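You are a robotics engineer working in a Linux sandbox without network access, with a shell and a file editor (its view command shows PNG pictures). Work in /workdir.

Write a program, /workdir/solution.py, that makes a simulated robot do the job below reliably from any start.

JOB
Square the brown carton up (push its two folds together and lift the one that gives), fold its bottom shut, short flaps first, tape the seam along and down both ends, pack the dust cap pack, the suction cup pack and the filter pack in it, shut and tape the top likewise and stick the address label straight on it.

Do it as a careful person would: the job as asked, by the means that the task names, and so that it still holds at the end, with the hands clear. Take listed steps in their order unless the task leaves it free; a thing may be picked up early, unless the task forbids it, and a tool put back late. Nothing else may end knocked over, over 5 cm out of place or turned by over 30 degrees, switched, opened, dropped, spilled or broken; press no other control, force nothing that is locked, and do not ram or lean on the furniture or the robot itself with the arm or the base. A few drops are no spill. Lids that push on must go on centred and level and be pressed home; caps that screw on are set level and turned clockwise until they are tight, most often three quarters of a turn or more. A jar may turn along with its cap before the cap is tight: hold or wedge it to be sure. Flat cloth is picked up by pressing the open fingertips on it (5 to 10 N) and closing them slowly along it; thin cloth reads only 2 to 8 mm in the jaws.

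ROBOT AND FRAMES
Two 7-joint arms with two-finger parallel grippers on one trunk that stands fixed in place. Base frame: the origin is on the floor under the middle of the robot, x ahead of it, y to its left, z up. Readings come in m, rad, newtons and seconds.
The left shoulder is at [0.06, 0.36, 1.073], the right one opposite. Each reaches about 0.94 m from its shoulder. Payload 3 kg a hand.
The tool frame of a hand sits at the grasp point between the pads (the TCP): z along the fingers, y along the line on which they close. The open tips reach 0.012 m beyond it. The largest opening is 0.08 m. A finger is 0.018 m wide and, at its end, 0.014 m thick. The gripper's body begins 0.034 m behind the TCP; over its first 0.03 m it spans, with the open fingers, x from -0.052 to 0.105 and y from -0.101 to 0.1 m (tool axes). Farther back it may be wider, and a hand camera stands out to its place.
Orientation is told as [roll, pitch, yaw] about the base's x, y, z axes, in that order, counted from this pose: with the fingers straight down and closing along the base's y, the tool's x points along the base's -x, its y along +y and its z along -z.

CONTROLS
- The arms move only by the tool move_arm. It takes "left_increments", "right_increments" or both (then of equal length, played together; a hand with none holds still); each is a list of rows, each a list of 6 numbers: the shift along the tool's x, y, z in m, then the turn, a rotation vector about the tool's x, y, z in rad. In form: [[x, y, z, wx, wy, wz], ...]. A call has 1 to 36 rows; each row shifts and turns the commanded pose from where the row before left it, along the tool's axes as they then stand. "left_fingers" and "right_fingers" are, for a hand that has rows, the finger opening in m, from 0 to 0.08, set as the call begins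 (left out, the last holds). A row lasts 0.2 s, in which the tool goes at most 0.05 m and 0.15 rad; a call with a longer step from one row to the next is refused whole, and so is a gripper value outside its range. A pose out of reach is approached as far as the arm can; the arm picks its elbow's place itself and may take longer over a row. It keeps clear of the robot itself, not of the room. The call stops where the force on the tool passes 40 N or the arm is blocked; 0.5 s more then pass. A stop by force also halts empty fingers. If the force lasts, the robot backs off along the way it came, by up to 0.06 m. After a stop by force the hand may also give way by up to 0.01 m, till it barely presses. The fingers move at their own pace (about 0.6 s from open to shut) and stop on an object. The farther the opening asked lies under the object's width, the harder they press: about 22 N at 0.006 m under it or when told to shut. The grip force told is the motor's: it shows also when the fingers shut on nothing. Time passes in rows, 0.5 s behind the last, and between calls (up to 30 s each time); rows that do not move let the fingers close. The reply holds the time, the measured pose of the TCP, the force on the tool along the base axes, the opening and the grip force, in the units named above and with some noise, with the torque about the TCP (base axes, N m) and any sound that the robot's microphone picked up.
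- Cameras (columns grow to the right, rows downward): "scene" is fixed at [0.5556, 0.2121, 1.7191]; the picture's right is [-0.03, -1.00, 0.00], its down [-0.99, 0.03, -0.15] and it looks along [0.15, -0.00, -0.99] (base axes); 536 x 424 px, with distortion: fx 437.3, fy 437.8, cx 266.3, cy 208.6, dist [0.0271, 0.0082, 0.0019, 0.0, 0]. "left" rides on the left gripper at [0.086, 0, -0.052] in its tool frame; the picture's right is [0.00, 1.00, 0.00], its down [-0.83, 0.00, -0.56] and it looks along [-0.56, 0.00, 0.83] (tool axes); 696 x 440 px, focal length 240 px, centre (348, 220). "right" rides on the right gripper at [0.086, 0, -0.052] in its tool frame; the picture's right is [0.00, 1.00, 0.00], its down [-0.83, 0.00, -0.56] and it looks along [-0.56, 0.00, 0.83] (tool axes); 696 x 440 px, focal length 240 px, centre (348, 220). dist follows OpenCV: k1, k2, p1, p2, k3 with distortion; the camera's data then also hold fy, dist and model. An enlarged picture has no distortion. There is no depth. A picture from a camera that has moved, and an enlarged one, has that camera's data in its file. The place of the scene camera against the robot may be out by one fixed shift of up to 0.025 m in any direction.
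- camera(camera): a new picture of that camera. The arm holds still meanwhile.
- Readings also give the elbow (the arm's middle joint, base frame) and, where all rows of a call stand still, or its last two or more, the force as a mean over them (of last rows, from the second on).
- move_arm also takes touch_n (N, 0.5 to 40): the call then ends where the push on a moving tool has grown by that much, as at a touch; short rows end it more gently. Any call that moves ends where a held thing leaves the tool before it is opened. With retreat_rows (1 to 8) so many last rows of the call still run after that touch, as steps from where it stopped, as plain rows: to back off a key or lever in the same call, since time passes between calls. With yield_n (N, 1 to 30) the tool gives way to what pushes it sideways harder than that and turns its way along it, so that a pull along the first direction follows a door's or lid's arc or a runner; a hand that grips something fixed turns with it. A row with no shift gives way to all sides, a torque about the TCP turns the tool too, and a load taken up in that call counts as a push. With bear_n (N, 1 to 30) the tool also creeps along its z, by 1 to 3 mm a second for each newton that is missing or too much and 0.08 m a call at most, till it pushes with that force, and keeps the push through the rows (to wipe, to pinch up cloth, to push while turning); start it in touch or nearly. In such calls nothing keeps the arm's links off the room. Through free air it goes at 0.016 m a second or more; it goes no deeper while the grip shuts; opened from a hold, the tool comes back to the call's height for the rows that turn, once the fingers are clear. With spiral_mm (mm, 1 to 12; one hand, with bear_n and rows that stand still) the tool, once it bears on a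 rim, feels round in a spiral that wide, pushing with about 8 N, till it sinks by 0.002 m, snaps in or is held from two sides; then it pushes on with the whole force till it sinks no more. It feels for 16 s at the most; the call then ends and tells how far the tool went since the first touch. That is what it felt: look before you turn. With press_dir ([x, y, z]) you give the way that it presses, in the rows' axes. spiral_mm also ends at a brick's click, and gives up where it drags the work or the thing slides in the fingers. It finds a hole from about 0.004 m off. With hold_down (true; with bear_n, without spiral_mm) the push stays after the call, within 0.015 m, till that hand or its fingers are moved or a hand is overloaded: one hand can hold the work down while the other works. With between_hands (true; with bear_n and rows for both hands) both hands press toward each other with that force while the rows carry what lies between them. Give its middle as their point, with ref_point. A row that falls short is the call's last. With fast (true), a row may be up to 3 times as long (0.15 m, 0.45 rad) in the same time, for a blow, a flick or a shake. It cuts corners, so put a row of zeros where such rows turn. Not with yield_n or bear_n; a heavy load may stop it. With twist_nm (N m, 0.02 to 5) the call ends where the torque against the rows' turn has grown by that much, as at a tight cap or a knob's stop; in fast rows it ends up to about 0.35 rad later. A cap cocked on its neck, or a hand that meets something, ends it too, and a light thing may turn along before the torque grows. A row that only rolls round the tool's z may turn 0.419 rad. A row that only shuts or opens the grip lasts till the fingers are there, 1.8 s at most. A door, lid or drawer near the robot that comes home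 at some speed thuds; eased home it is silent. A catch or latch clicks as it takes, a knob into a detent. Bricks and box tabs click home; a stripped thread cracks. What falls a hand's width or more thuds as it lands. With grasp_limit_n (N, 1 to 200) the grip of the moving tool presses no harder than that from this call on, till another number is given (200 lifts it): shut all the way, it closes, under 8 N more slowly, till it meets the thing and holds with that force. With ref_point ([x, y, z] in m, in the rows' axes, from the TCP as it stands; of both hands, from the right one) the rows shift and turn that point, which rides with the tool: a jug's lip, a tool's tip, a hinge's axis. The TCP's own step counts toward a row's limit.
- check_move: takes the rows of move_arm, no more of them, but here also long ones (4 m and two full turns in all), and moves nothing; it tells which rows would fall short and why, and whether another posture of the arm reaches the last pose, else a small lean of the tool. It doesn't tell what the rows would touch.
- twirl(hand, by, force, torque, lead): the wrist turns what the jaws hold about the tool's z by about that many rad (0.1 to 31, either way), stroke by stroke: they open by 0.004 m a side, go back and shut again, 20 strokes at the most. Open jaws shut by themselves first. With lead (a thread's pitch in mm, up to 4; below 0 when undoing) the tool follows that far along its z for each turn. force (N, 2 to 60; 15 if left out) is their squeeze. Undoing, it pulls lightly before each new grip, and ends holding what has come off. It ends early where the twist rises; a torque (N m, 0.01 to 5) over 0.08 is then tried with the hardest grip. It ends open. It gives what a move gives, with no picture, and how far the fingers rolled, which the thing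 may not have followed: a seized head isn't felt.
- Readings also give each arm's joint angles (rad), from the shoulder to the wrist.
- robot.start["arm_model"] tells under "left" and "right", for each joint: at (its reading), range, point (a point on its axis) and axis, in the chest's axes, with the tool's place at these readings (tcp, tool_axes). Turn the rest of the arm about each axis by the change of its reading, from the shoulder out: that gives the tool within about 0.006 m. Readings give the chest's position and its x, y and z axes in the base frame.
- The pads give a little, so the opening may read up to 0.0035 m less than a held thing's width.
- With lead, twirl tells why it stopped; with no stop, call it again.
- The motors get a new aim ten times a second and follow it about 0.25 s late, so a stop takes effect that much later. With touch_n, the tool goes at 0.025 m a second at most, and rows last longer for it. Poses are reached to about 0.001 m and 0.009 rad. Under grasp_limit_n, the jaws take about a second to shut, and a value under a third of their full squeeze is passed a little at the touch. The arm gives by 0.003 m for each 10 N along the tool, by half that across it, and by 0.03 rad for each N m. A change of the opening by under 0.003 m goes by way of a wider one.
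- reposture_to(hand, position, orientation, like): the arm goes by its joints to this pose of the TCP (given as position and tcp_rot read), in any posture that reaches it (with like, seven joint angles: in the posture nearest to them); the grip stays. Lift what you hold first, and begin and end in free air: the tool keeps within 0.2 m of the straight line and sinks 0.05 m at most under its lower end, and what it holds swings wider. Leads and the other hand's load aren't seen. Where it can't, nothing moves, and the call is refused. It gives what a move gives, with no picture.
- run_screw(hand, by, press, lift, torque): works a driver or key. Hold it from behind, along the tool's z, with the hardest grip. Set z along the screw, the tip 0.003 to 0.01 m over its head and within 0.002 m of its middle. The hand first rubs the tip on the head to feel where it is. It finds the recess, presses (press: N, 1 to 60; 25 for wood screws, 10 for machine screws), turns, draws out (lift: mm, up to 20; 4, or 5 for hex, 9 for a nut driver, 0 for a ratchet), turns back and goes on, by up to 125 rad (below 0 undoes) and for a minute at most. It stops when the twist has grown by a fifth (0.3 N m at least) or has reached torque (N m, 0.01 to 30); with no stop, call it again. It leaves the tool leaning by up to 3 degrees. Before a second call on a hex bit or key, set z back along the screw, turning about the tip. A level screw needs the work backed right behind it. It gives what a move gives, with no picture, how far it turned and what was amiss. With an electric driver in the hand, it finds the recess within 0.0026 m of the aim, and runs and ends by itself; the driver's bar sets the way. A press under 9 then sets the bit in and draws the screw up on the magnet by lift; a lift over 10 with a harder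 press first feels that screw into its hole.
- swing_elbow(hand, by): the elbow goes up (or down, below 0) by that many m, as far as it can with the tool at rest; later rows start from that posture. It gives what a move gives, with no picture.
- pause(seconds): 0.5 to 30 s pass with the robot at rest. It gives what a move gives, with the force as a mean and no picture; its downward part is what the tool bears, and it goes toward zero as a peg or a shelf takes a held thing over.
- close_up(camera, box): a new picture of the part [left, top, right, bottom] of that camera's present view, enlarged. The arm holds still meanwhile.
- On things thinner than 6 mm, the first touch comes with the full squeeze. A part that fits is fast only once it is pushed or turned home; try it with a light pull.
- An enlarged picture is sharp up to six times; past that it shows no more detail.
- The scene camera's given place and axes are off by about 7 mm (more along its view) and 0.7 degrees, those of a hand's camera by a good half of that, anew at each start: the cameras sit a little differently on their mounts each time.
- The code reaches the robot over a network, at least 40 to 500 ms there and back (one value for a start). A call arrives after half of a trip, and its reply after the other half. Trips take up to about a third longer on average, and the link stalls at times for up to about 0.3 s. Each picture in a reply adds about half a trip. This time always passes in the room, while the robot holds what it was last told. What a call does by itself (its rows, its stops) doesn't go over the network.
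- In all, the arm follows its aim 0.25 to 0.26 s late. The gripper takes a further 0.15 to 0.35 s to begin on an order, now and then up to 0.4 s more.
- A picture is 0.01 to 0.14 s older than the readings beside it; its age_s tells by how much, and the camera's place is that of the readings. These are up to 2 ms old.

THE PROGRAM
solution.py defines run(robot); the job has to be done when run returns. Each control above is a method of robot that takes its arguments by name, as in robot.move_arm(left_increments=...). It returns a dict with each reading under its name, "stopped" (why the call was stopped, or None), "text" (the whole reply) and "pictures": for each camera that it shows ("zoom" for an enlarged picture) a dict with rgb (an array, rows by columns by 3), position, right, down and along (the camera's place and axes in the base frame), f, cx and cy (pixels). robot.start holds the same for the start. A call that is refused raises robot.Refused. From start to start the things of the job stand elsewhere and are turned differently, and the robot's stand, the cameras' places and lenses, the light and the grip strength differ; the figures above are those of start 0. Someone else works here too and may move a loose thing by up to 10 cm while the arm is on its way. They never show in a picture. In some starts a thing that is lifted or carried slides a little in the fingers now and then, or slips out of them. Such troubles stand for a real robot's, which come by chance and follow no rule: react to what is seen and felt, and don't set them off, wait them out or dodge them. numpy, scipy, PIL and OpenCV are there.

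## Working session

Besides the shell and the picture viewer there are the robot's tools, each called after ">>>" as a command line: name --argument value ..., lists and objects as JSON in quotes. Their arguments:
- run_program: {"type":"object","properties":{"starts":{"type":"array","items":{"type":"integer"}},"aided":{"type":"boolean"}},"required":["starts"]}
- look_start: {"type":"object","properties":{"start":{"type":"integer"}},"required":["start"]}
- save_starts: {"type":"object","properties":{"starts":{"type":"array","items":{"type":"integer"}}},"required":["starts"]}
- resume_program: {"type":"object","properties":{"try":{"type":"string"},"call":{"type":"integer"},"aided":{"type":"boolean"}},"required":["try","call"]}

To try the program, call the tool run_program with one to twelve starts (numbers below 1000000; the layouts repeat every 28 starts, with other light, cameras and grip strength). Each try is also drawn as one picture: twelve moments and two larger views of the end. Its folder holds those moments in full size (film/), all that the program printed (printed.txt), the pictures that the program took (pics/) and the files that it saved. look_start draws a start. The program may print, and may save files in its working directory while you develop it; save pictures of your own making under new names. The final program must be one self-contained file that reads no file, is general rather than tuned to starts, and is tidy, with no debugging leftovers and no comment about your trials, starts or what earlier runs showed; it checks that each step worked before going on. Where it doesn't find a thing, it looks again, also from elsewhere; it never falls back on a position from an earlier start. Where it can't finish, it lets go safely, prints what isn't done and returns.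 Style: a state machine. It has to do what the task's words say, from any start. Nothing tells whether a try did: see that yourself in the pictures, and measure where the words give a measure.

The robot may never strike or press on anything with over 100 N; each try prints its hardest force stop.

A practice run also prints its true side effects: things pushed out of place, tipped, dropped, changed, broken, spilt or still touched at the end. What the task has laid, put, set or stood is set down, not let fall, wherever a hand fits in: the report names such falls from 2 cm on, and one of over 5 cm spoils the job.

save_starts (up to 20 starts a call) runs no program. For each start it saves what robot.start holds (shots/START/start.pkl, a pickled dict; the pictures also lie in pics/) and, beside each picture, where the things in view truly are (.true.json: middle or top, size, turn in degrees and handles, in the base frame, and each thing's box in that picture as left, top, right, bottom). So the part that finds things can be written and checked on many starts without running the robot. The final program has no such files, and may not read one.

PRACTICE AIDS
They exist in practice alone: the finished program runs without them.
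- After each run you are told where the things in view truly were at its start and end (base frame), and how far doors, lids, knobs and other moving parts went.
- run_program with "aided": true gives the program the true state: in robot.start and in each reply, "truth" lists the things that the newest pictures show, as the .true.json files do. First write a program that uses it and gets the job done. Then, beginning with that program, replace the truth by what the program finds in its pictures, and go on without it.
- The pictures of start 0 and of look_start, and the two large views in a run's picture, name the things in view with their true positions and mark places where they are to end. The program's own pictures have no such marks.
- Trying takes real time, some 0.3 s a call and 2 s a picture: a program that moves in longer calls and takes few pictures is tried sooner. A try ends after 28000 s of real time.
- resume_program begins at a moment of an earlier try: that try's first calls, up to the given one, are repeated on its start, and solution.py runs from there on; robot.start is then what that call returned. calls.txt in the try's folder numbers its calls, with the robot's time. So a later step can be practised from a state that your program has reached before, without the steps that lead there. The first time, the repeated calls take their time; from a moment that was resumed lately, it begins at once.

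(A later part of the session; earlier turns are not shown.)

```bash
cd /workdir && python3 -c "
import json,pickle
names=set()
for i in range(28):
    T={}
    for c in ['scene','left','right']:
        d=json.load(open(f'shots/{i}/pics/000_{c}.true.json'))
        for x in d['things']: T[x['name']]=x
    names|=set(T)
    s=pickle.load(open(f'shots/{i}/start.pkl','rb'))
    def f(n):
        x=T.get(n)
        if not x: return 'none'
        return '%s %s'%(x.get('centre',x.get('top'))[:2],x.get('yaw'))
    print(i,'C',f('brown carton inside'),T['brown carton inside']['size'],T['brown carton inside']['top'][2],'|D',f('dust cap pack'),'|S',f('suction cup pack'),'|F',f('filter pack'),'|L',f('address label'))
    print('    L',s['left_position'],'R',s['right_position'],'cam',s['pictures']['scene']['position'],s['pictures']['scene']['f'], [ (n,T[n]['centre'],T[n]['yaw'],T[n]['size']) for n in T if 'gun' in n or 'tape' in n])
print(names)
"
```

```text
0 C [0.65, 0.356] -57.0 [0.208, 0.138] 0.818 |D [0.656, 0.03] -29.0 |S [0.898, 0.153] -148.0 |F [0.612, -0.077] 0.0 |L [0.841, -0.001] -83.0
    L [0.4383, 0.435, 1.0707] R [0.4794, -0.0761, 0.9875] cam [0.5556 0.2121 1.7191] 437.3 []
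1 C [0.617, 0.36] -93.0 [0.208, 0.138] 0.818 |D [0.589, 0.024] 160.0 |S [0.681, -0.024] 86.0 |F [0.626, -0.15] 7.0 |L [0.85, -0.05] -92.0
    L [0.5492, 0.406, 1.0376] R [0.6671, -0.0302, 0.9818] cam [0.4482 0.1024 1.7316] 563.9 []
2 C [0.7, 0.363] -80.0 [0.208, 0.138] 0.818 |D [0.684, -0.187] 113.0 |S [0.667, 0.03] -175.0 |F [0.711, -0.08] -21.0 |L [0.866, -0.019] -71.0
    L [0.5249, 0.402, 0.9895] R [0.4255, -0.5661, 1.0214] cam [ 0.4319 -0.1707  1.8943] 481.5 [('red tape gun', [0.767, 0.662, 0.769], -19.0, [0.307, 0.125, 0.058])]
3 C [0.712, 0.36] -91.0 [0.208, 0.138] 0.818 |D [0.608, 0.06] -164.0 |S [0.726, 0.033] -123.0 |F [0.616, -0.065] -125.0 |L [0.833, -0.049] -90.0
    L [0.4457, 0.3517, 1.0218] R [0.6708, -0.1533, 1.0415] cam [0.4785 0.2003 1.7097] 568.3 []
4 C [0.678, 0.38] -90.0 [0.208, 0.138] 0.818 |D [0.579, -0.117] -101.0 |S [0.694, -0.044] 160.0 |F [0.719, -0.151] 85.0 |L [0.855, -0.005] -90.0
    L [0.4849, 0.3089, 1.0364] R [0.4052, -0.0668, 1.0803] cam [ 0.4617 -0.0656  1.7062] 422.4 []
5 C [0.7, 0.398] -107.0 [0.208, 0.138] 0.818 |D [0.695, 0.039] 131.0 |S [0.91, 0.203] 164.0 |F [0.803, -0.082] 179.0 |L [0.898, 0.046] -69.0
    L [0.4115, 0.4168, 1.0571] R [0.5745, -0.0088, 1.0085] cam [0.6371 0.1645 1.7916] 416.4 []
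6 C [0.607, 0.323] -89.0 [0.208, 0.138] 0.818 |D [0.804, -0.121] 115.0 |S [0.892, 0.175] -130.0 |F [0.685, 0.004] 23.0 |L [0.863, 0.02] -84.0
    L [0.4343, 0.3714, 0.9867] R [0.6666, -0.1092, 1.01] cam [0.385  0.3489 1.7236] 568.3 []
7 C [0.644, 0.338] -78.0 [0.208, 0.138] 0.818 |D [0.728, 0.039] 60.0 |S [0.631, -0.127] 54.0 |F [0.778, -0.101] 44.0 |L [0.837, 0.048] -93.0
    L [0.4335, 0.3253, 1.0418] R [0.4272, -0.5634, 1.0819] cam [ 0.4813 -0.0472  1.9159] 536.9 []
8 C [0.675, 0.412] -70.0 [0.208, 0.138] 0.818 |D [0.679, 0.056] -109.0 |S [0.779, 0.084] 122.0 |F [0.683, -0.067] 144.0 |L [0.912, 0.062] -85.0
    L [0.433, 0.434, 1.0123] R [0.4431, -0.5315, 1.0058] cam [0.5036 0.1501 1.9318] 536.9 []
9 C [0.627, 0.379] -66.0 [0.208, 0.138] 0.818 |D [0.615, -0.08] -104.0 |S [0.669, 0.033] -137.0 |F [0.721, -0.098] 7.0 |L [0.888, -0.02] -95.0
    L [0.5181, 0.4217, 1.0657] R [0.4344, -0.5498, 1.0047] cam [ 0.4424 -0.2578  1.8803] 549.7 []
10 C [0.602, 0.356] -89.0 [0.208, 0.138] 0.818 |D [0.645, 0.002] -34.0 |S [0.82, -0.082] 80.0 |F [0.662, -0.128] 153.0 |L [0.866, 0.04] -85.0
    L [0.5699, 0.3946, 1.078] R [0.5392, -0.1256, 1.0628] cam [ 0.4646 -0.0072  1.7447] 465.1 []
11 C [0.737, 0.419] -122.0 [0.208, 0.138] 0.818 |D [0.787, -0.147] -137.0 |S [0.691, 0.051] -174.0 |F [0.602, -0.146] 42.0 |L [0.855, -0.005] -90.0
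    L [0.4279, 0.3221, 1.0391] R [0.4306, -0.5563, 1.0199] cam [0.3984 0.0484 1.9134] 568.3 []
12 C [0.678, 0.38] -90.0 [0.208, 0.138] 0.818 |D [0.766, -0.114] -112.0 |S [0.747, 0.069] 101.0 |F [0.646, -0.03] 41.0 |L [0.855, -0.005] -90.0
    L [0.4665, 0.449, 1.0746] R [0.6006, -0.1164, 1.0832] cam [0.5042 0.0436 1.7134] 452.6 []
13 C [0.696, 0.361] -98.0 [0.208, 0.138] 0.818 |D [0.628, 0.002] -165.0 |S [0.733, 0.04] -101.0 |F [0.676, -0.101] 52.0 |L [0.866, 0.0] -97.0
    L [0.539, 0.4165, 1.0716] R [0.6446, -0.1357, 1.0438] cam [0.6964 0.8703 1.4763] 487.7 [('red tape gun', [0.728, 0.599, 0.769], 0.0, [0.307, 0.125, 0.058])]
14 C [0.604, 0.367] -90.0 [0.208, 0.138] 0.818 |D [0.61, -0.114] 82.0 |S [0.69, 0.046] -116.0 |F [0.74, -0.108] -84.0 |L [0.881, -0.023] -114.0
    L [0.4305, 0.3802, 1.0823] R [0.4316, -0.5558, 1.0629] cam [0.4195 0.2246 1.8921] 568.3 []
15 C [0.678, 0.38] -90.0 [0.208, 0.138] 0.818 |D [0.624, 0.045] 63.0 |S [0.772, 0.07] -77.0 |F [0.597, -0.084] 128.0 |L [0.855, -0.005] -90.0
    L [0.4112, 0.3361, 1.0082] R [0.5902, -0.1059, 1.0696] cam [0.5024 0.1224 1.7179] 434.9 []
16 C [0.742, 0.341] -128.0 [0.208, 0.138] 0.818 |D [0.708, -0.02] -30.0 |S [0.85, -0.11] 35.0 |F [0.634, -0.13] 29.0 |L [0.851, 0.021] -89.0
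    L [0.4924, 0.3037, 1.0422] R [0.4188, -0.578, 1.0486] cam [ 0.418  -0.1801  1.9005] 514.5 []
17 C [0.584, 0.424] -84.0 [0.208, 0.138] 0.818 |D [0.608, -0.052] -105.0 |S [0.682, 0.111] 93.0 |F [0.699, -0.192] 141.0 |L [0.851, -0.009] -65.0
    L [0.3753, 0.3515, 1.0014] R [0.5829, -0.0082, 1.0399] cam [0.5444 0.4525 1.7162] 505.6 []
18 C [0.678, 0.38] -90.0 [0.208, 0.138] 0.818 |D [0.575, 0.001] 89.0 |S [0.767, 0.038] 76.0 |F [0.789, -0.132] -27.0 |L [0.855, -0.005] -90.0
    L [0.4409, 0.3081, 0.988] R [0.604, -0.1152, 1.0597] cam [0.5568 0.3248 1.7197] 488.7 []
19 C [0.703, 0.338] -100.0 [0.208, 0.138] 0.818 |D [0.658, -0.007] -98.0 |S [0.623, -0.124] -103.0 |F [0.76, -0.028] -103.0 |L [0.885, -0.027] -97.0
    L [0.4683, 0.3792, 1.0595] R [0.6673, -0.1597, 1.0788] cam [0.4705 0.2542 1.6805] 550.1 []
20 C [0.715, 0.388] -103.0 [0.208, 0.138] 0.818 |D [0.563, 0.02] -89.0 |S [0.667, -0.102] 172.0 |F [0.668, -0.005] 79.0 |L [0.841, -0.066] -100.0
    L [0.499, 0.4116, 1.0651] R [0.4324, -0.5542, 1.0131] cam [0.5075 0.8253 1.4574] 562.0 [('red tape gun', [0.723, 0.615, 0.769], -2.0, [0.307, 0.125, 0.058])]
21 C [0.684, 0.416] -102.0 [0.208, 0.138] 0.818 |D [0.724, -0.059] 5.0 |S [0.74, 0.037] -111.0 |F [0.652, -0.181] 15.0 |L [0.878, -0.017] -74.0
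    L [0.4412, 0.308, 0.9868] R [0.4796, -0.0753, 1.0551] cam [0.4793 0.2203 1.7391] 509.7 []
22 C [0.674, 0.36] -79.0 [0.208, 0.138] 0.818 |D [0.687, 0.014] 7.0 |S [0.856, -0.144] 124.0 |F [0.723, -0.097] 99.0 |L [0.843, -0.011] -70.0
    L [0.4608, 0.2792, 0.9995] R [0.4257, -0.5662, 1.0324] cam [0.4547 0.0858 1.9094] 568.3 []
23 C [0.622, 0.31] -94.0 [0.208, 0.138] 0.818 |D [0.655, -0.074] 82.0 |S [0.864, -0.116] -101.0 |F [0.785, -0.115] 81.0 |L [0.818, 0.03] -105.0
    L [0.5266, 0.3114, 0.9995] R [0.5273, -0.1455, 1.0719] cam [0.4913 0.1042 1.7459] 558.0 []
24 C [0.747, 0.379] -118.0 [0.208, 0.138] 0.818 |D [0.681, 0.041] 30.0 |S [0.643, -0.1] 102.0 |F [0.823, -0.105] -16.0 |L [0.853, 0.016] -86.0
    L [0.4174, 0.3005, 0.9831] R [0.4276, -0.563, 1.0804] cam [0.47   0.7892 1.5694] 568.3 []
25 C [0.671, 0.407] -94.0 [0.208, 0.138] 0.818 |D [0.584, -0.121] 152.0 |S [0.893, 0.115] 15.0 |F [0.757, -0.038] 171.0 |L [0.855, -0.005] -90.0
    L [0.4398, 0.3453, 0.9911] R [0.4364, -0.5447, 0.9922] cam [ 0.2472 -0.4921  1.6891] 563.9 []
26 C [0.678, 0.38] -90.0 [0.208, 0.138] 0.818 |D [0.691, -0.008] 43.0 |S [0.641, -0.182] -102.0 |F [0.773, -0.157] -164.0 |L [0.855, -0.005] -90.0
    L [0.4747, 0.2904, 1.028] R [0.4252, -0.5666, 1.0055] cam [ 0.2959 -0.1197  1.8486] 563.9 []
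27 C [0.708, 0.34] -89.0 [0.208, 0.138] 0.818 |D [0.64, 0.021] -87.0 |S [0.743, -0.003] -118.0 |F [0.799, -0.136] -11.0 |L [0.894, -0.008] -97.0
    L [0.5398, 0.3394, 0.9977] R [0.5078, -0.1376, 1.0022] cam [0.4833 0.1697 1.6937] 568.3 []
{'brown carton left wall', 'brown carton inside', 'address label', 'filter pack', 'brown carton front top flap', 'brown carton', 'brown carton front bottom flap', 'brown carton right wall', 'brown carton right bottom flap', 'brown carton left top flap', 'suction cup pack', 'dust cap pack', 'label feeder', 'brown carton left bottom flap', 'brown carton back top flap', 'brown carton back wall', 'brown carton right top flap', 'brown carton back bottom flap', 'red tape gun'}
```

```bash
cd /workdir && cat > solution.py <<'EOF'
import numpy as np, os, sys, inspect
from PIL import Image
def run(robot):
    print(os.getcwd(), os.listdir('.'), sys.version)
    print([a for a in dir(robot) if not a.startswith('_')])
    for t in robot.start.get('truth', []): print(t)
    for name, box in dict(sign=[300,0,536,160], sign2=[380,80,536,190], gun=[120,30,280,140], feeder=[340,170,440,280], carton=[170,90,370,270]).items():
        r = robot.close_up(camera='scene', box=box)
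        print({k:(v if k!='rgb' else v.shape) for k,v in r['pictures']['zoom'].items()})
    print(r['text'])
    r = robot.move_arm(left_increments=[[0,0,-0.02,0,0,0]]*3)
    print(r['text']); print(r.keys())
EOF
```

```text
(no output)
```

>>> run_program --starts '[2]' --aided true

```text
start 2: the program ran to its end; ended at 3 s after 6 calls; force stops 0; side effects: none; picture: runs/003_start2/film.png
truly, at the start (base frame, m): dust cap pack middle [0.684, -0.187, 0.76], turned 113.0 degrees; brown carton inside top [0.7, 0.363, 0.818], turned -80.0 degrees; suction cup pack middle [0.667, 0.03, 0.758], turned -175.0 degrees; filter pack middle [0.711, -0.08, 0.756], turned -21.0 degrees; address label middle [0.866, -0.019, 0.815], turned -71.0 degrees; brown carton left bottom flap middle [0.654, 0.391, 0.748], turned to 0.0 degrees (shut 90.0, open 0.0); brown carton front bottom flap middle [0.656, 0.355, 0.742], turned to 0.0 degrees (shut 90.0, open 0.0); brown carton left wall middle [0.735, 0.404, 0.748], turned to 2.0 degrees (shut 90.0, open 0.0); brown carton back bottom flap middle [0.681, 0.208, 0.751], turned to 0.0 degrees (shut 90.0, open 0.0); brown carton left top flap middle [0.817, 0.418, 0.748], turned to 0.0 degrees (shut 90.0, open 0.0); brown carton back wall middle [0.767, 0.222, 0.751], turned to 178.0 degrees (shut 90.0, open 0.0); brown carton front top flap middle [0.826, 0.384, 0.742], turned to 0.0 degrees (shut 90.0, open 0.0); brown carton right wall middle [0.772, 0.187, 0.744], turned to 2.0 degrees (shut 90.0, open 0.0); red tape gun middle [0.767, 0.662, 0.769], turned -19.0 degrees; brown carton back top flap middle [0.852, 0.237, 0.751], turned to 0.0 degrees (shut 90.0, open 0.0)
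truly, at the end (base frame, m): dust cap pack middle [0.684, -0.187, 0.76], turned 113.0 degrees; brown carton inside top [0.7, 0.363, 0.818], turned -80.0 degrees; suction cup pack middle [0.667, 0.03, 0.758], turned -175.0 degrees; filter pack middle [0.711, -0.08, 0.756], turned -21.0 degrees; address label middle [0.866, -0.019, 0.815], turned -71.0 degrees; brown carton left bottom flap middle [0.654, 0.391, 0.748], turned to 0.0 degrees (shut 90.0, open 0.0); brown carton front bottom flap middle [0.656, 0.355, 0.742], turned to 0.0 degrees (shut 90.0, open 0.0); brown carton left wall middle [0.735, 0.404, 0.748], turned to 2.0 degrees (shut 90.0, open 0.0); brown carton back bottom flap middle [0.681, 0.208, 0.751], turned to 0.0 degrees (shut 90.0, open 0.0); brown carton right bottom flap middle [0.691, 0.174, 0.744], turned to -0.0 degrees (shut 90.0, open 0.0); brown carton left top flap middle [0.817, 0.418, 0.748], turned to 0.0 degrees (shut 90.0, open 0.0); brown carton back wall middle [0.767, 0.222, 0.751], turned to 178.0 degrees (shut 90.0, open 0.0); brown carton front top flap middle [0.826, 0.384, 0.742], turned to 0.0 degrees (shut 90.0, open 0.0); brown carton right wall middle [0.772, 0.187, 0.744], turned to 2.0 degrees (shut 90.0, open 0.0)
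truly, parts that move: brown carton left bottom flap turns from 90 (shut) to 0 (open) degrees: 0 at the start, 0 to 0 on the way, 0 at the end; brown carton front bottom flap turns from 90 (shut) to 0 (open) degrees: 0 at the start, 0 to 0 on the way, 0 at the end; brown carton left wall turns from 90 (shut) to 0 (open) degrees: 2 at the start, 2 to 2 on the way, 2 at the end; brown carton back bottom flap turns from 90 (shut) to 0 (open) degrees: 0 at the start, 0 to 0 on the way, 0 at the end; brown carton left top flap turns from 90 (shut) to 0 (open) degrees: 0 at the start, 0 to 0 on the way, 0 at the end; brown carton back wall turns from 90 (shut) to 0 (open) degrees: 178 at the start, 178 to 178 on the way, 178 at the end; brown carton front top flap turns from 90 (shut) to 0 (open) degrees: 0 at the start, 0 to 0 on the way, 0 at the end; brown carton right wall turns from 90 (shut) to 0 (open) degrees: 2 at the start, 2 to 2 on the way, 2 at the end
1,  0.    ]), 'down': array([-0.5201, -0.7633, -0.3832]), 'along': array([ 0.2158,  0.3167, -0.9237]), 'f': 1104.3, 'cx': -77.1, 'cy': 493.3, 'age_s': 0.083, 'rgb': (421, 536, 3)}
{'position': array([ 0.4319, -0.1707,  1.8943]), 'right': array([ 0.8264, -0.5631,  0.    ]), 'down': array([-0.5201, -0.7633, -0.3832]), 'along': array([ 0.2158,  0.3167, -0.9237]), 'f': 1677.6, 'cx': -395.3, 'cy': 466.3, 'age_s': 0.085, 'rgb': (421, 536, 3)}
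{'position': array([ 0.4319, -0.1707,  1.8943]), 'right': array([ 0.8264, -0.5631,  0.    ]), 'down': array([-0.5201, -0.7633, -0.3832]), 'along': array([ 0.2158,  0.3167, -0.9237]), 'f': 1616.8, 'cx': 490.0, 'cy': 624.3, 'age_s': 0.101, 'rgb': (421, 536, 3)}
{'position': array([ 0.4319, -0.1707,  1.8943]), 'right': array([ 0.8264, -0.5631,  0.    ]), 'down': array([-0.5201, -0.7633, -0.3832]), 'along': array([ 0.2158,  0.3167, -0.9237]), 'f': 1848.9, 'cx': -205.6, 'cy': 147.9, 'age_s': 0.094, 'rgb': (421, 536, 3)}
{'position': array([ 0.4319, -0.1707,  1.8943]), 'right': array([ 0.8264, -0.5631,  0.    ]), 'down': array([-0.5201, -0.7633, -0.3832]), 'along': array([ 0.2158,  0.3167, -0.9237]), 'f': 1128.6, 'cx': 259.3, 'cy': 277.4, 'age_s': 0.086, 'rgb': (421, 536, 3)}
2.34 times; it has an f, cx and cy of its own
time_s: 3.1
left_position: [0.5242, 0.4022, 1.0494]
left_tcp_rot: [0.0, 0.0, 0.0]
left_wrist_force: [-0.8, 0.5, -0.8]
left_wrist_torque: [-0.01, 0.02, -0.01]
left_finger_gap: 0.0795
left_grip_force: 0.1
left_joint angles: [-0.103, -0.218, 0.012, 2.372, 0.003, 0.986, -0.094]
left_elbow: [0.0723, 0.3608, 1.4003]
right_position: [0.4259, -0.5659, 1.0214]
right_tcp_rot: [0.0, 0.0, 0.0]
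right_wrist_force: [0.8, 0.0, -0.4]
right_wrist_torque: [0.01, -0.02, 0.01]
right_finger_gap: 0.0801
right_grip_force: 0.0
right_joint angles: [-0.524, -0.323, 0.01, 2.553, 0.005, 0.909, -0.517]
right_elbow: [0.0426, -0.3491, 1.3999]
left joints allow a turn about the tool's z of: [3.665, -2.269]
chest position: [-0.0, 0.0001, 1.0729]
chest axes: [[1.0, 0.0, 0.0], [0.0, 1.0, 0.0], [0.0, 0.0, 1.0]]
dict_keys(['stopped', 'text', 'time_s', 'left_position', 'left_tcp_rot', 'left_wrist_force', 'left_wrist_torque', 'left_finger_gap', 'left_grip_force', 'left_joint angles', 'left_elbow', 'right_position', 'right_tcp_rot', 'right_wrist_force', 'right_wrist_torque', 'right_finger_gap', 'right_grip_force', 'right_joint angles', 'right_elbow', "left joints allow a turn about the tool's z of", 'chest position', 'chest axes', 'truth', 'pictures'])
```

```bash
cd /workdir && ls -R runs/003_start2; head -c 1500 runs/003_start2/printed.txt; cat runs/003_start2/calls.txt; cd runs/003_start2/pics; python3 -c "
import cv2,numpy as np,glob
fs=sorted(glob.glob('*zoom*.png'))
ims=[cv2.resize(cv2.imread(f),None,fx=1.4,fy=1.4,interpolation=cv2.INTER_CUBIC) for f in fs[:4]]
cv2.imwrite('/workdir/view/a.png',np.vstack([np.hstack(ims[:2]),np.hstack(ims[2:4])]))"
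```

```text
runs/003_start2:
calls.txt
film
film.png
pics
printed.txt
solution.py

runs/003_start2/film:
00_0s.png
01_0s.png
02_0s.png
03_0s.png
04_0s.png
05_0s.png
06_3s.png
07_3s.png
08_3s.png
09_3s.png
10_3s.png
11_3s.png

runs/003_start2/pics:
000_left.json
000_left.png
000_right.json
000_right.png
000_scene.json
000_scene.png
001_zoom.json
001_zoom.png
002_zoom.json
002_zoom.png
003_zoom.json
003_zoom.png
004_zoom.json
004_zoom.png
005_zoom.json
005_zoom.png
/workdir/runs/003_start2 ['.link', 'solution.py', 'printed.txt', 'pics'] 3.13.15 (main, Aug  5 2026, 12:25:43) [GCC 15.3.0]
['Refused', 'start']
{'name': 'dust cap pack', 'centre': [0.684, -0.187, 0.76], 'size': [0.085, 0.052, 0.04], 'yaw': 113.0, 'tilt': 0, 'foot_top_z': [0.74, 0.78]}
{'name': 'brown carton inside', 'top': [0.7, 0.363, 0.818], 'size': [0.208, 0.138], 'yaw': -80.0}
{'name': 'suction cup pack', 'centre': [0.667, 0.03, 0.758], 'size': [0.08, 0.05, 0.036], 'yaw': -175.0, 'tilt': 0, 'foot_top_z': [0.74, 0.776]}
{'name': 'filter pack', 'centre': [0.711, -0.08, 0.756], 'size': [0.09, 0.048, 0.032], 'yaw': -21.0, 'tilt': 0, 'foot_top_z': [0.74, 0.772]}
{'name': 'address label', 'centre': [0.866, -0.019, 0.815], 'size': [0.076, 0.114, 0.0], 'yaw': -71.0, 'tilt': 0, 'foot_top_z': [0.814, 0.816]}
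{'name': 'brown carton left bottom flap', 'centre': [0.654, 0.391, 0.748], 'handles': [[0.629, 0.362, 0.749]], 'moves': 'turns', 'axis': [0.17, -0.99, 0.03], 'pivot': [0.692, 0.397, 0.748], 'now': 0.0, 'shut_open': [90.0, 0.0]}
{'name': 'brown carton front bottom flap', 'centre': [0.656, 0.355, 0.742], 'handles': [[0.621, 0.386, 0.742]], 'moves': 'turns', 'axis': [-0.17, 0.99, 0.0], 'pivot': [0.694, 0.362, 0.742], 'now': 0.0, 'shut_open': [90.0, 0.0]}
{'name': 'brown carton left wall', 'centre': [0.735, 0.404, 0.748], 'moves': 'turns', 'axis': [-0.99, -0.17, 0.0], 'pivot': [0.748, 0.331, 0.749], 'now': 2.0, 'shut_open': [90.0, 0.0]}
{'name': 'brown carton back bottom flap', 'c1 0.2 s close_up
2 0.6 s close_up
3 0.9 s close_up
4 1.3 s close_up
5 1.6 s close_up
6 3.1 s move_arm
```

View /workdir/view/a.png

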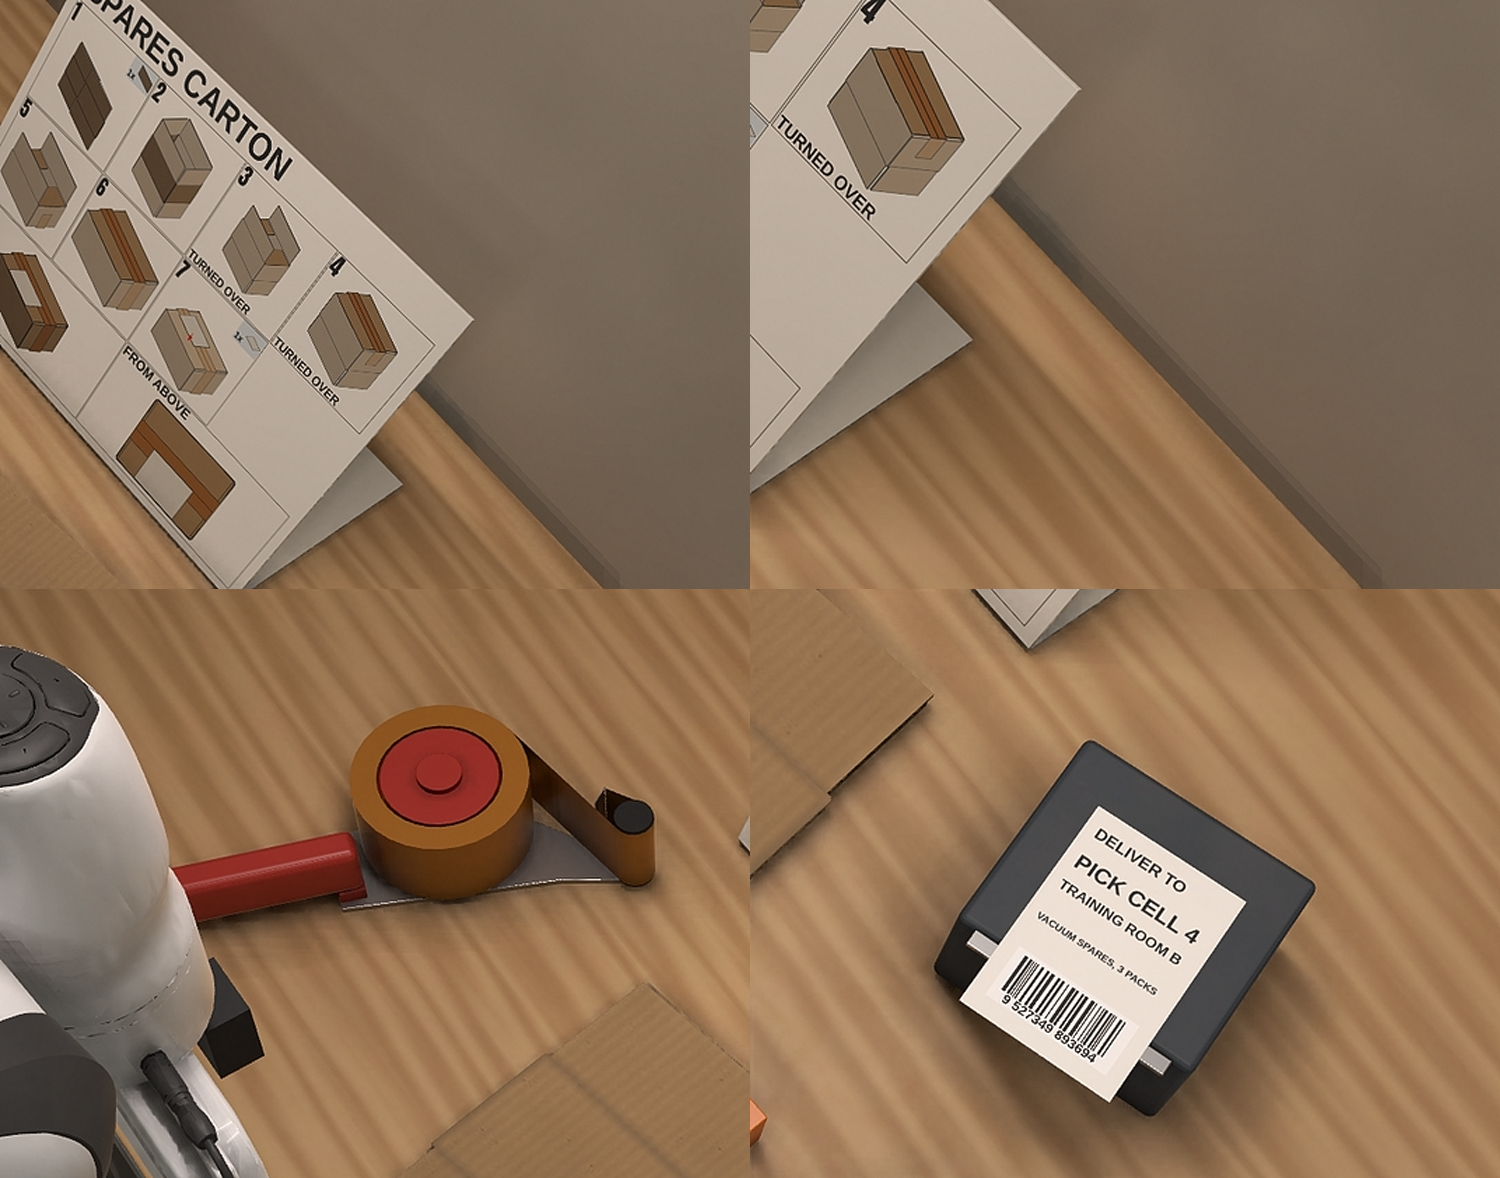

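View /workdir/runs/003_start2/film.png

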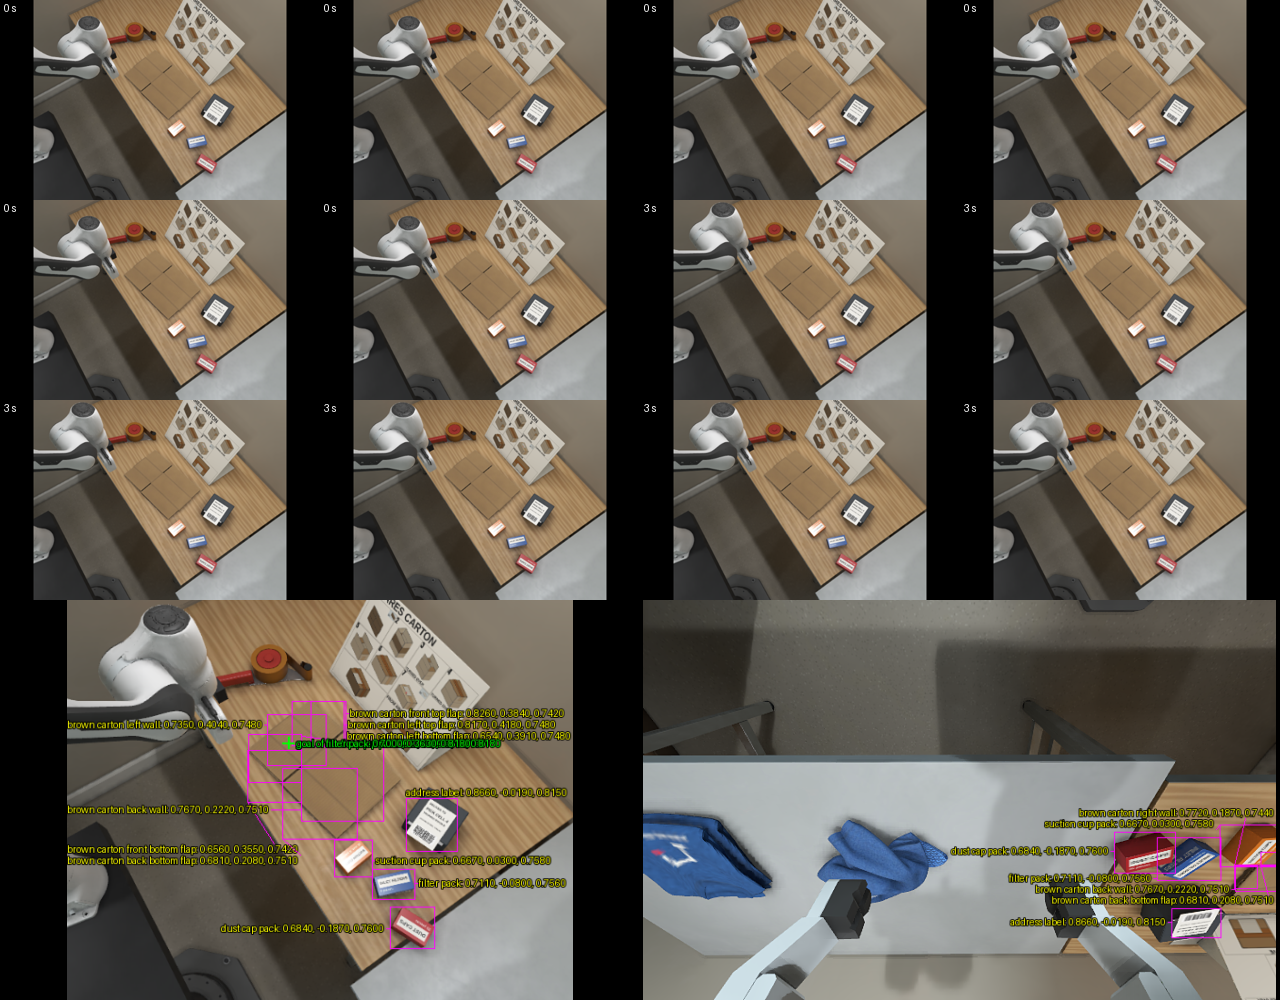

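```bash
mkdir -p /workdir/dev && cd /workdir/dev && cat > lib.py <<'EOF'
import numpy as np, cv2, math
from scipy.spatial.transform import Rotation as Rot
np.set_printoptions(precision=4, suppress=True, linewidth=160)
R0 = np.diag([-1., 1., -1.])
X, Y, Z = np.eye(3)
A = lambda *v: np.array(v, float)
rad = math.radians
def unit(v):
    v = np.asarray(v, float); return v / np.linalg.norm(v)
def rot(axis, deg): return Rot.from_rotvec(unit(axis) * rad(deg)).as_matrix()
def from_rpy(r): return Rot.from_euler('xyz', r).as_matrix() @ R0
def to_rpy(R): return Rot.from_matrix(R @ R0).as_euler('xyz')
def frame(z, x=None, y=None):
    z = unit(z)
    if x is not None:
        x = unit(np.asarray(x, float) - z * np.dot(x, z)); y = np.cross(z, x)
    else:
        y = unit(np.asarray(y, float) - z * np.dot(y, z)); x = np.cross(y, z)
    return np.column_stack([x, y, z])
def down(yaw=0): return rot(Z, yaw) @ R0

class Bot:
    def __init__(s, robot, verbose=True):
        s.r = robot; s.last = robot.start; s.v = verbose; s.n = 0
        s.cmd = {h: s.pose(h) for h in ('left', 'right')}
        s.truth = {}
        s.note(s.last)
    def note(s, r):
        for t in r.get('truth', []) or []: s.truth[t['name']] = t
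    def pose(s, h): return np.array(s.last[h + '_position'], float), from_rpy(s.last[h + '_tcp_rot'])
    def force(s, h): return np.array(s.last[h + '_wrist_force'])
    def gap(s, h): return s.last[h + '_finger_gap']
    def q(s, h): return np.array(s.last[h + '_joint angles'])
    def call(s, name, **kw):
        r = getattr(s.r, name)(**kw); s.n += 1; s.note(r)
        if 'left_position' in r: s.last = r
        return r
    def show(s, tag, hands=('left', 'right')):
        r = s.last
        out = f"[{s.n}] t={r['time_s']} {tag}"
        for h in hands:
            out += f" | {h[0].upper()} p={np.array(r[h+'_position'])} F={r[h+'_wrist_force']} T={r[h+'_wrist_torque']} gap={r[h+'_finger_gap']}"
        extra = [l for l in r['text'].split('\n') if not l.startswith(('time_s', 'left_', 'right_', 'chest', 'left joints', 'right joints'))]
        print(out, r['stopped'] or '', ' '.join(extra))
    def rows(s, h, way, counts):
        p, R = s.cmd[h]; out = []
        for (p1, R1), n in zip(way, counts):
            w = Rot.from_matrix(R.T @ R1).as_rotvec() / n; d = (p1 - p) / n
            for _ in range(n):
                out.append([float(v) for v in np.r_[R.T @ d, w]])
                R = R @ Rot.from_rotvec(w).as_matrix()
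            p, R = p1, R1
        return out
    def go(s, left=None, right=None, step=0.04, turn=0.13, lf=None, rf=None, hold=0, tag='', **kw):
        ways = {}
        for h, w in (('left', left), ('right', right)):
            if w is None: continue
            if isinstance(w, tuple): w = [w]
            p, R = s.cmd[h]; full = []
            for p1, R1 in w:
                p = p if p1 is None else np.array(p1, float); R = R if R1 is None else R1
                full.append((p, R))
            ways[h] = full
        m = max(len(w) for w in ways.values()); counts = [1] * m
        for h, w in ways.items():
            w += [w[-1]] * (m - len(w)); p, R = s.cmd[h]
            for i, (p1, R1) in enumerate(w):
                counts[i] = max(counts[i], math.ceil(np.linalg.norm(p1 - p) / step - 1e-6), math.ceil(Rot.from_matrix(R.T @ R1).magnitude() / turn - 1e-6))
                p, R = p1, R1
        rows = {h: s.rows(h, w, counts) + [[0.] * 6] * hold for h, w in ways.items()}
        N = sum(counts) + hold
        for i in range(0, N, 36):
            a = {h + '_increments': rows[h][i:i + 36] for h in rows}
            if i == 0:
                if lf is not None: a['left_fingers'] = lf
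                if rf is not None: a['right_fingers'] = rf
            r = s.call('move_arm', **a, **kw)
            if r['stopped']: break
        for h, w in ways.items():
            p, R = s.pose(h)
            off = np.linalg.norm(p - w[-1][0]); offr = Rot.from_matrix(R.T @ w[-1][1]).magnitude()
            if r['stopped'] or 'bear_n' in kw or 'yield_n' in kw or off > 0.012 or offr > 0.08:
                s.cmd[h] = (p, R)
                if s.v and not r['stopped']: print('   off', h, p - w[-1][0], round(offr, 3))
            else: s.cmd[h] = w[-1]
        if s.v: s.show(tag, list(ways))
        return r
    def one(s, h, way, f=None, **kw):
        return s.go(**{h: way, h[0] + 'f': f}, **kw)
    def by(s, h, d, f=None, **kw):
        return s.one(h, (s.cmd[h][0] + np.array(d, float), None), f, **kw)
    def grip(s, h, f, n=5, **kw):
        return s.one(h, (None, None), f, hold=n - 1, **kw)
    def posture(s, h, p, R, like=None):
        kw = {} if like is None else dict(like=[float(v) for v in like])
        r = s.call('reposture_to', hand=h, position=[float(v) for v in p], orientation=[float(v) for v in to_rpy(R)], **kw)
        s.cmd[h] = s.pose(h)
        if s.v: s.show('posture', [h]); print('    q', s.q(h))
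        return r
    def pic(s, cam, name=None):
        p = s.call('camera', camera=cam)['pictures'][cam]
        if name: cv2.imwrite(name + '.png', p['rgb'][:, :, ::-1])
        return p
    def zoom(s, cam, box, name=None):
        p = s.call('close_up', camera=cam, box=[int(v) for v in box])['pictures']['zoom']
        if name: cv2.imwrite(name + '.png', p['rgb'][:, :, ::-1])
        return p
    def around(s, p, size, name=None, cam='scene'):
        c = s.r.start['pictures'].get('scene') if cam == 'scene' else None
        if c is None: c = s.scene if cam == 'scene' else s.handcam(cam)
        u, v = project(c, np.array(p, float)); k = c['f'] * size / 2 / np.dot(np.array(p) - c['position'], c['along'])
        W, H = (536, 424) if cam == 'scene' else (696, 440)
        return s.zoom(cam, [max(0, u - k * W / H), max(0, v - k), min(W, u + k * W / H), min(H, v + k)], name)
    def handcam(s, h):
        p, R = s.pose(h)
        return dict(position=p + R @ A(.086, 0, -.052), right=R @ Y, down=R @ A(-.827, 0, -.5625), along=R @ A(-.5625, 0, .827), f=240., cx=348., cy=220.)
    def parts(s, key='carton'):
        o = []
        for n, t in s.truth.items():
            if key in n:
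                o.append(n.replace('brown carton', '').strip() + ':' + (str(t['now']) if 'now' in t else f"{t.get('centre', t.get('top'))} yaw {t.get('yaw')} tilt {t.get('tilt')}"))
        print('   TRUTH', '; '.join(sorted(o)))

def project(c, P):
    d = np.asarray(P, float) - c['position']
    z = d @ c['along']; x = d @ c['right'] / z; y = d @ c['down'] / z
    if 'dist' in c:
        k1, k2, p1, p2, k3 = c['dist']; r2 = x * x + y * y; g = 1 + r2 * (k1 + r2 * (k2 + r2 * k3))
        x, y = x * g + 2 * p1 * x * y + p2 * (r2 + 2 * x * x), y * g + p1 * (r2 + 2 * y * y) + 2 * p2 * x * y
    return np.stack([c['f'] * x + c['cx'], c.get('fy', c['f']) * y + c['cy']], -1)
def look_pose(target, dist, direction, up):
    """TCP pose whose hand camera looks along direction at target; the picture's down is -up."""
    a = unit(direction); d = unit(-np.asarray(up, float) + a * np.dot(up, a)); r = np.cross(d, a)
    C = np.column_stack([r, d, a]); T = np.column_stack([Y, unit([-.827, 0, -.5625]), unit([-.5625, 0, .827])])
    R = C @ T.T
    return np.asarray(target, float) - a * dist - R @ A(.086, 0, -.052), R
EOF
cat > mont.py <<'EOF'
import sys, glob, cv2, numpy as np, os
# usage: mont.py cols width files...
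cols, w = int(sys.argv[1]), int(sys.argv[2])
fs = sys.argv[3:]
ims = []
for f in fs:
    im = cv2.imread(f); im = cv2.resize(im, (w, int(im.shape[0] * w / im.shape[1])), interpolation=cv2.INTER_AREA if w < im.shape[1] else cv2.INTER_CUBIC)
    cv2.putText(im, os.path.basename(f)[:-4], (4, 16), 0, 0.55, (0, 255, 255), 2); ims.append(im)
rows = []
for i in range(0, len(ims), cols):
    r = ims[i:i + cols]; h = max(x.shape[0] for x in r)
    r = [np.pad(x, ((0, h - x.shape[0]), (0, 0), (0, 0))) for x in r] + [np.zeros((h, w, 3), np.uint8)] * (cols - len(r))
    rows.append(np.hstack(r))
cv2.imwrite('/workdir/view/a.png', np.vstack(rows))
EOF
cat > /workdir/last.sh <<'EOF'
#!/bin/bash
# prints the newest run's log and makes a montage of its own pictures
d=$(ls -d /workdir/runs/* | sort | tail -1); echo $d; cut -c1-${W:-260} $d/printed.txt | tail -${N:-60}
fs=$(ls $d/*.png | grep -v film.png); [ -n "$fs" ] && python3 /workdir/dev/mont.py ${1:-3} ${2:-600} $fs
EOF
chmod +x /workdir/last.sh
cd /workdir && cat > solution.py <<'EOF'
import sys; sys.path.insert(0,'/workdir/dev')
from lib import *
def run(robot):
    b=Bot(robot)
    # sign, seen from the front
    R=frame([1,0,-0.9],x=[-1,0,-1])
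    R=frame([1,0,-0.0],x=[0,0,-1])
    b.posture('left',[0.65,0.33,1.05],frame([1,0,-0.1],x=[0,0,1]))
    b.pic('left','a1')
    b.zoom('left',[198,40,498,230],'a2')
    b.zoom('left',[198,160,498,350],'a3')
    b.posture('left',[0.72,0.66,0.88],down(0))
    b.pic('left','a4')
    b.around([0.88,0.63,0.77],0.14,'a5','left')
    b.posture('left',[0.75,0.55,0.87],down(60))
    b.pic('left','a6')
    b.around([0.88,0.63,0.77],0.14,'a7','left')
    b.around([0.70,0.69,0.77],0.2,'a8','left')
EOF
```

```text
(no output)
```

>>> run_program --starts '[2]'

```text
start 2: the program crashed; ended at 0 s after 1 calls; force stops 0; side effects: none; picture: runs/004_start2/film.png
truly, at the start (base frame, m): dust cap pack middle [0.684, -0.187, 0.76], turned 113.0 degrees; brown carton inside top [0.7, 0.363, 0.818], turned -80.0 degrees; suction cup pack middle [0.667, 0.03, 0.758], turned -175.0 degrees; filter pack middle [0.711, -0.08, 0.756], turned -21.0 degrees; address label middle [0.866, -0.019, 0.815], turned -71.0 degrees; brown carton left bottom flap middle [0.654, 0.391, 0.748], turned to 0.0 degrees (shut 90.0, open 0.0); brown carton front bottom flap middle [0.656, 0.355, 0.742], turned to 0.0 degrees (shut 90.0, open 0.0); brown carton left wall middle [0.735, 0.404, 0.748], turned to 2.0 degrees (shut 90.0, open 0.0); brown carton back bottom flap middle [0.681, 0.208, 0.751], turned to 0.0 degrees (shut 90.0, open 0.0); brown carton left top flap middle [0.817, 0.418, 0.748], turned to 0.0 degrees (shut 90.0, open 0.0); brown carton back wall middle [0.767, 0.222, 0.751], turned to 178.0 degrees (shut 90.0, open 0.0); brown carton front top flap middle [0.826, 0.384, 0.742], turned to 0.0 degrees (shut 90.0, open 0.0); brown carton right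 wall middle [0.772, 0.187, 0.744], turned to 2.0 degrees (shut 90.0, open 0.0); red tape gun middle [0.767, 0.662, 0.769], turned -19.0 degrees; brown carton back top flap middle [0.852, 0.237, 0.751], turned to 0.0 degrees (shut 90.0, open 0.0)
truly, at the end (base frame, m): dust cap pack middle [0.684, -0.187, 0.76], turned 113.0 degrees; brown carton inside top [0.7, 0.363, 0.818], turned -80.0 degrees; suction cup pack middle [0.667, 0.03, 0.758], turned -175.0 degrees; filter pack middle [0.711, -0.08, 0.756], turned -21.0 degrees; address label middle [0.866, -0.019, 0.815], turned -71.0 degrees; brown carton left bottom flap middle [0.654, 0.391, 0.748], turned to 0.0 degrees (shut 90.0, open 0.0); brown carton front bottom flap middle [0.656, 0.355, 0.742], turned to 0.0 degrees (shut 90.0, open 0.0); brown carton left wall middle [0.735, 0.404, 0.748], turned to 2.0 degrees (shut 90.0, open 0.0); brown carton back bottom flap middle [0.681, 0.208, 0.751], turned to 0.0 degrees (shut 90.0, open 0.0); brown carton left top flap middle [0.817, 0.418, 0.748], turned to 0.0 degrees (shut 90.0, open 0.0); brown carton back wall middle [0.767, 0.222, 0.751], turned to 178.0 degrees (shut 90.0, open 0.0); brown carton front top flap middle [0.826, 0.384, 0.742], turned to 0.0 degrees (shut 90.0, open 0.0); brown carton right wall middle [0.772, 0.187, 0.744], turned to 2.0 degrees (shut 90.0, open 0.0); red tape gun middle [0.767, 0.662, 0.769], turned -19.0 degrees; brown carton back top flap middle [0.852, 0.237, 0.751], turned to 0.0 degrees (shut 90.0, open 0.0)
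truly, parts that move: brown carton left bottom flap turns from 90 (shut) to 0 (open) degrees: 0 at the start, 0 to 0 on the way, 0 at the end; brown carton front bottom flap turns from 90 (shut) to 0 (open) degrees: 0 at the start, 0 to 0 on the way, 0 at the end; brown carton left wall turns from 90 (shut) to 0 (open) degrees: 2 at the start, 2 to 2 on the way, 2 at the end; brown carton back bottom flap turns from 90 (shut) to 0 (open) degrees: 0 at the start, 0 to 0 on the way, 0 at the end; brown carton left top flap turns from 90 (shut) to 0 (open) degrees: 0 at the start, 0 to 0 on the way, 0 at the end; brown carton back wall turns from 90 (shut) to 0 (open) degrees: 178 at the start, 178 to 178 on the way, 178 at the end; brown carton front top flap turns from 90 (shut) to 0 (open) degrees: 0 at the start, 0 to 0 on the way, 0 at the end; brown carton right wall turns from 90 (shut) to 0 (open) degrees: 2 at the start, 2 to 2 on the way, 2 at the end
Traceback (most recent call last):
  File "solution.py", line 8, in run
    b.posture('left',[0.65,0.33,1.05],frame([1,0,-0.1],x=[0,0,1]))
    ~~~~~~~~~^^^^^^^^^^^^^^^^^^^^^^^^^^^^^^^^^^^^^^^^^^^^^^^^^^^^^
  File "/workdir/dev/lib.py", line 96, in posture
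    r = s.call('reposture_to', hand=h, position=[float(v) for v in p], orientation=[float(v) for v in to_rpy(R)], **kw)
  File "/workdir/dev/lib.py", line 35, in call
    r = getattr(s.r, name)(**kw); s.n += 1; s.note(r)
Refused: it found no way there; nothing moved
```

```bash
/workdir/last.sh 3 696
```

```text
/workdir/runs/004_start2
Traceback (most recent call last):
  File "solution.py", line 8, in run
    b.posture('left',[0.65,0.33,1.05],frame([1,0,-0.1],x=[0,0,1]))
    ~~~~~~~~~^^^^^^^^^^^^^^^^^^^^^^^^^^^^^^^^^^^^^^^^^^^^^^^^^^^^^
  File "/workdir/dev/lib.py", line 96, in posture
    r = s.call('reposture_to', hand=h, position=[float(v) for v in p], orientation=[float(v) for v in to_rpy(R)], **kw)
  File "/workdir/dev/lib.py", line 35, in call
    r = getattr(s.r, name)(**kw); s.n += 1; s.note(r)
Refused: it found no way there; nothing moved
```

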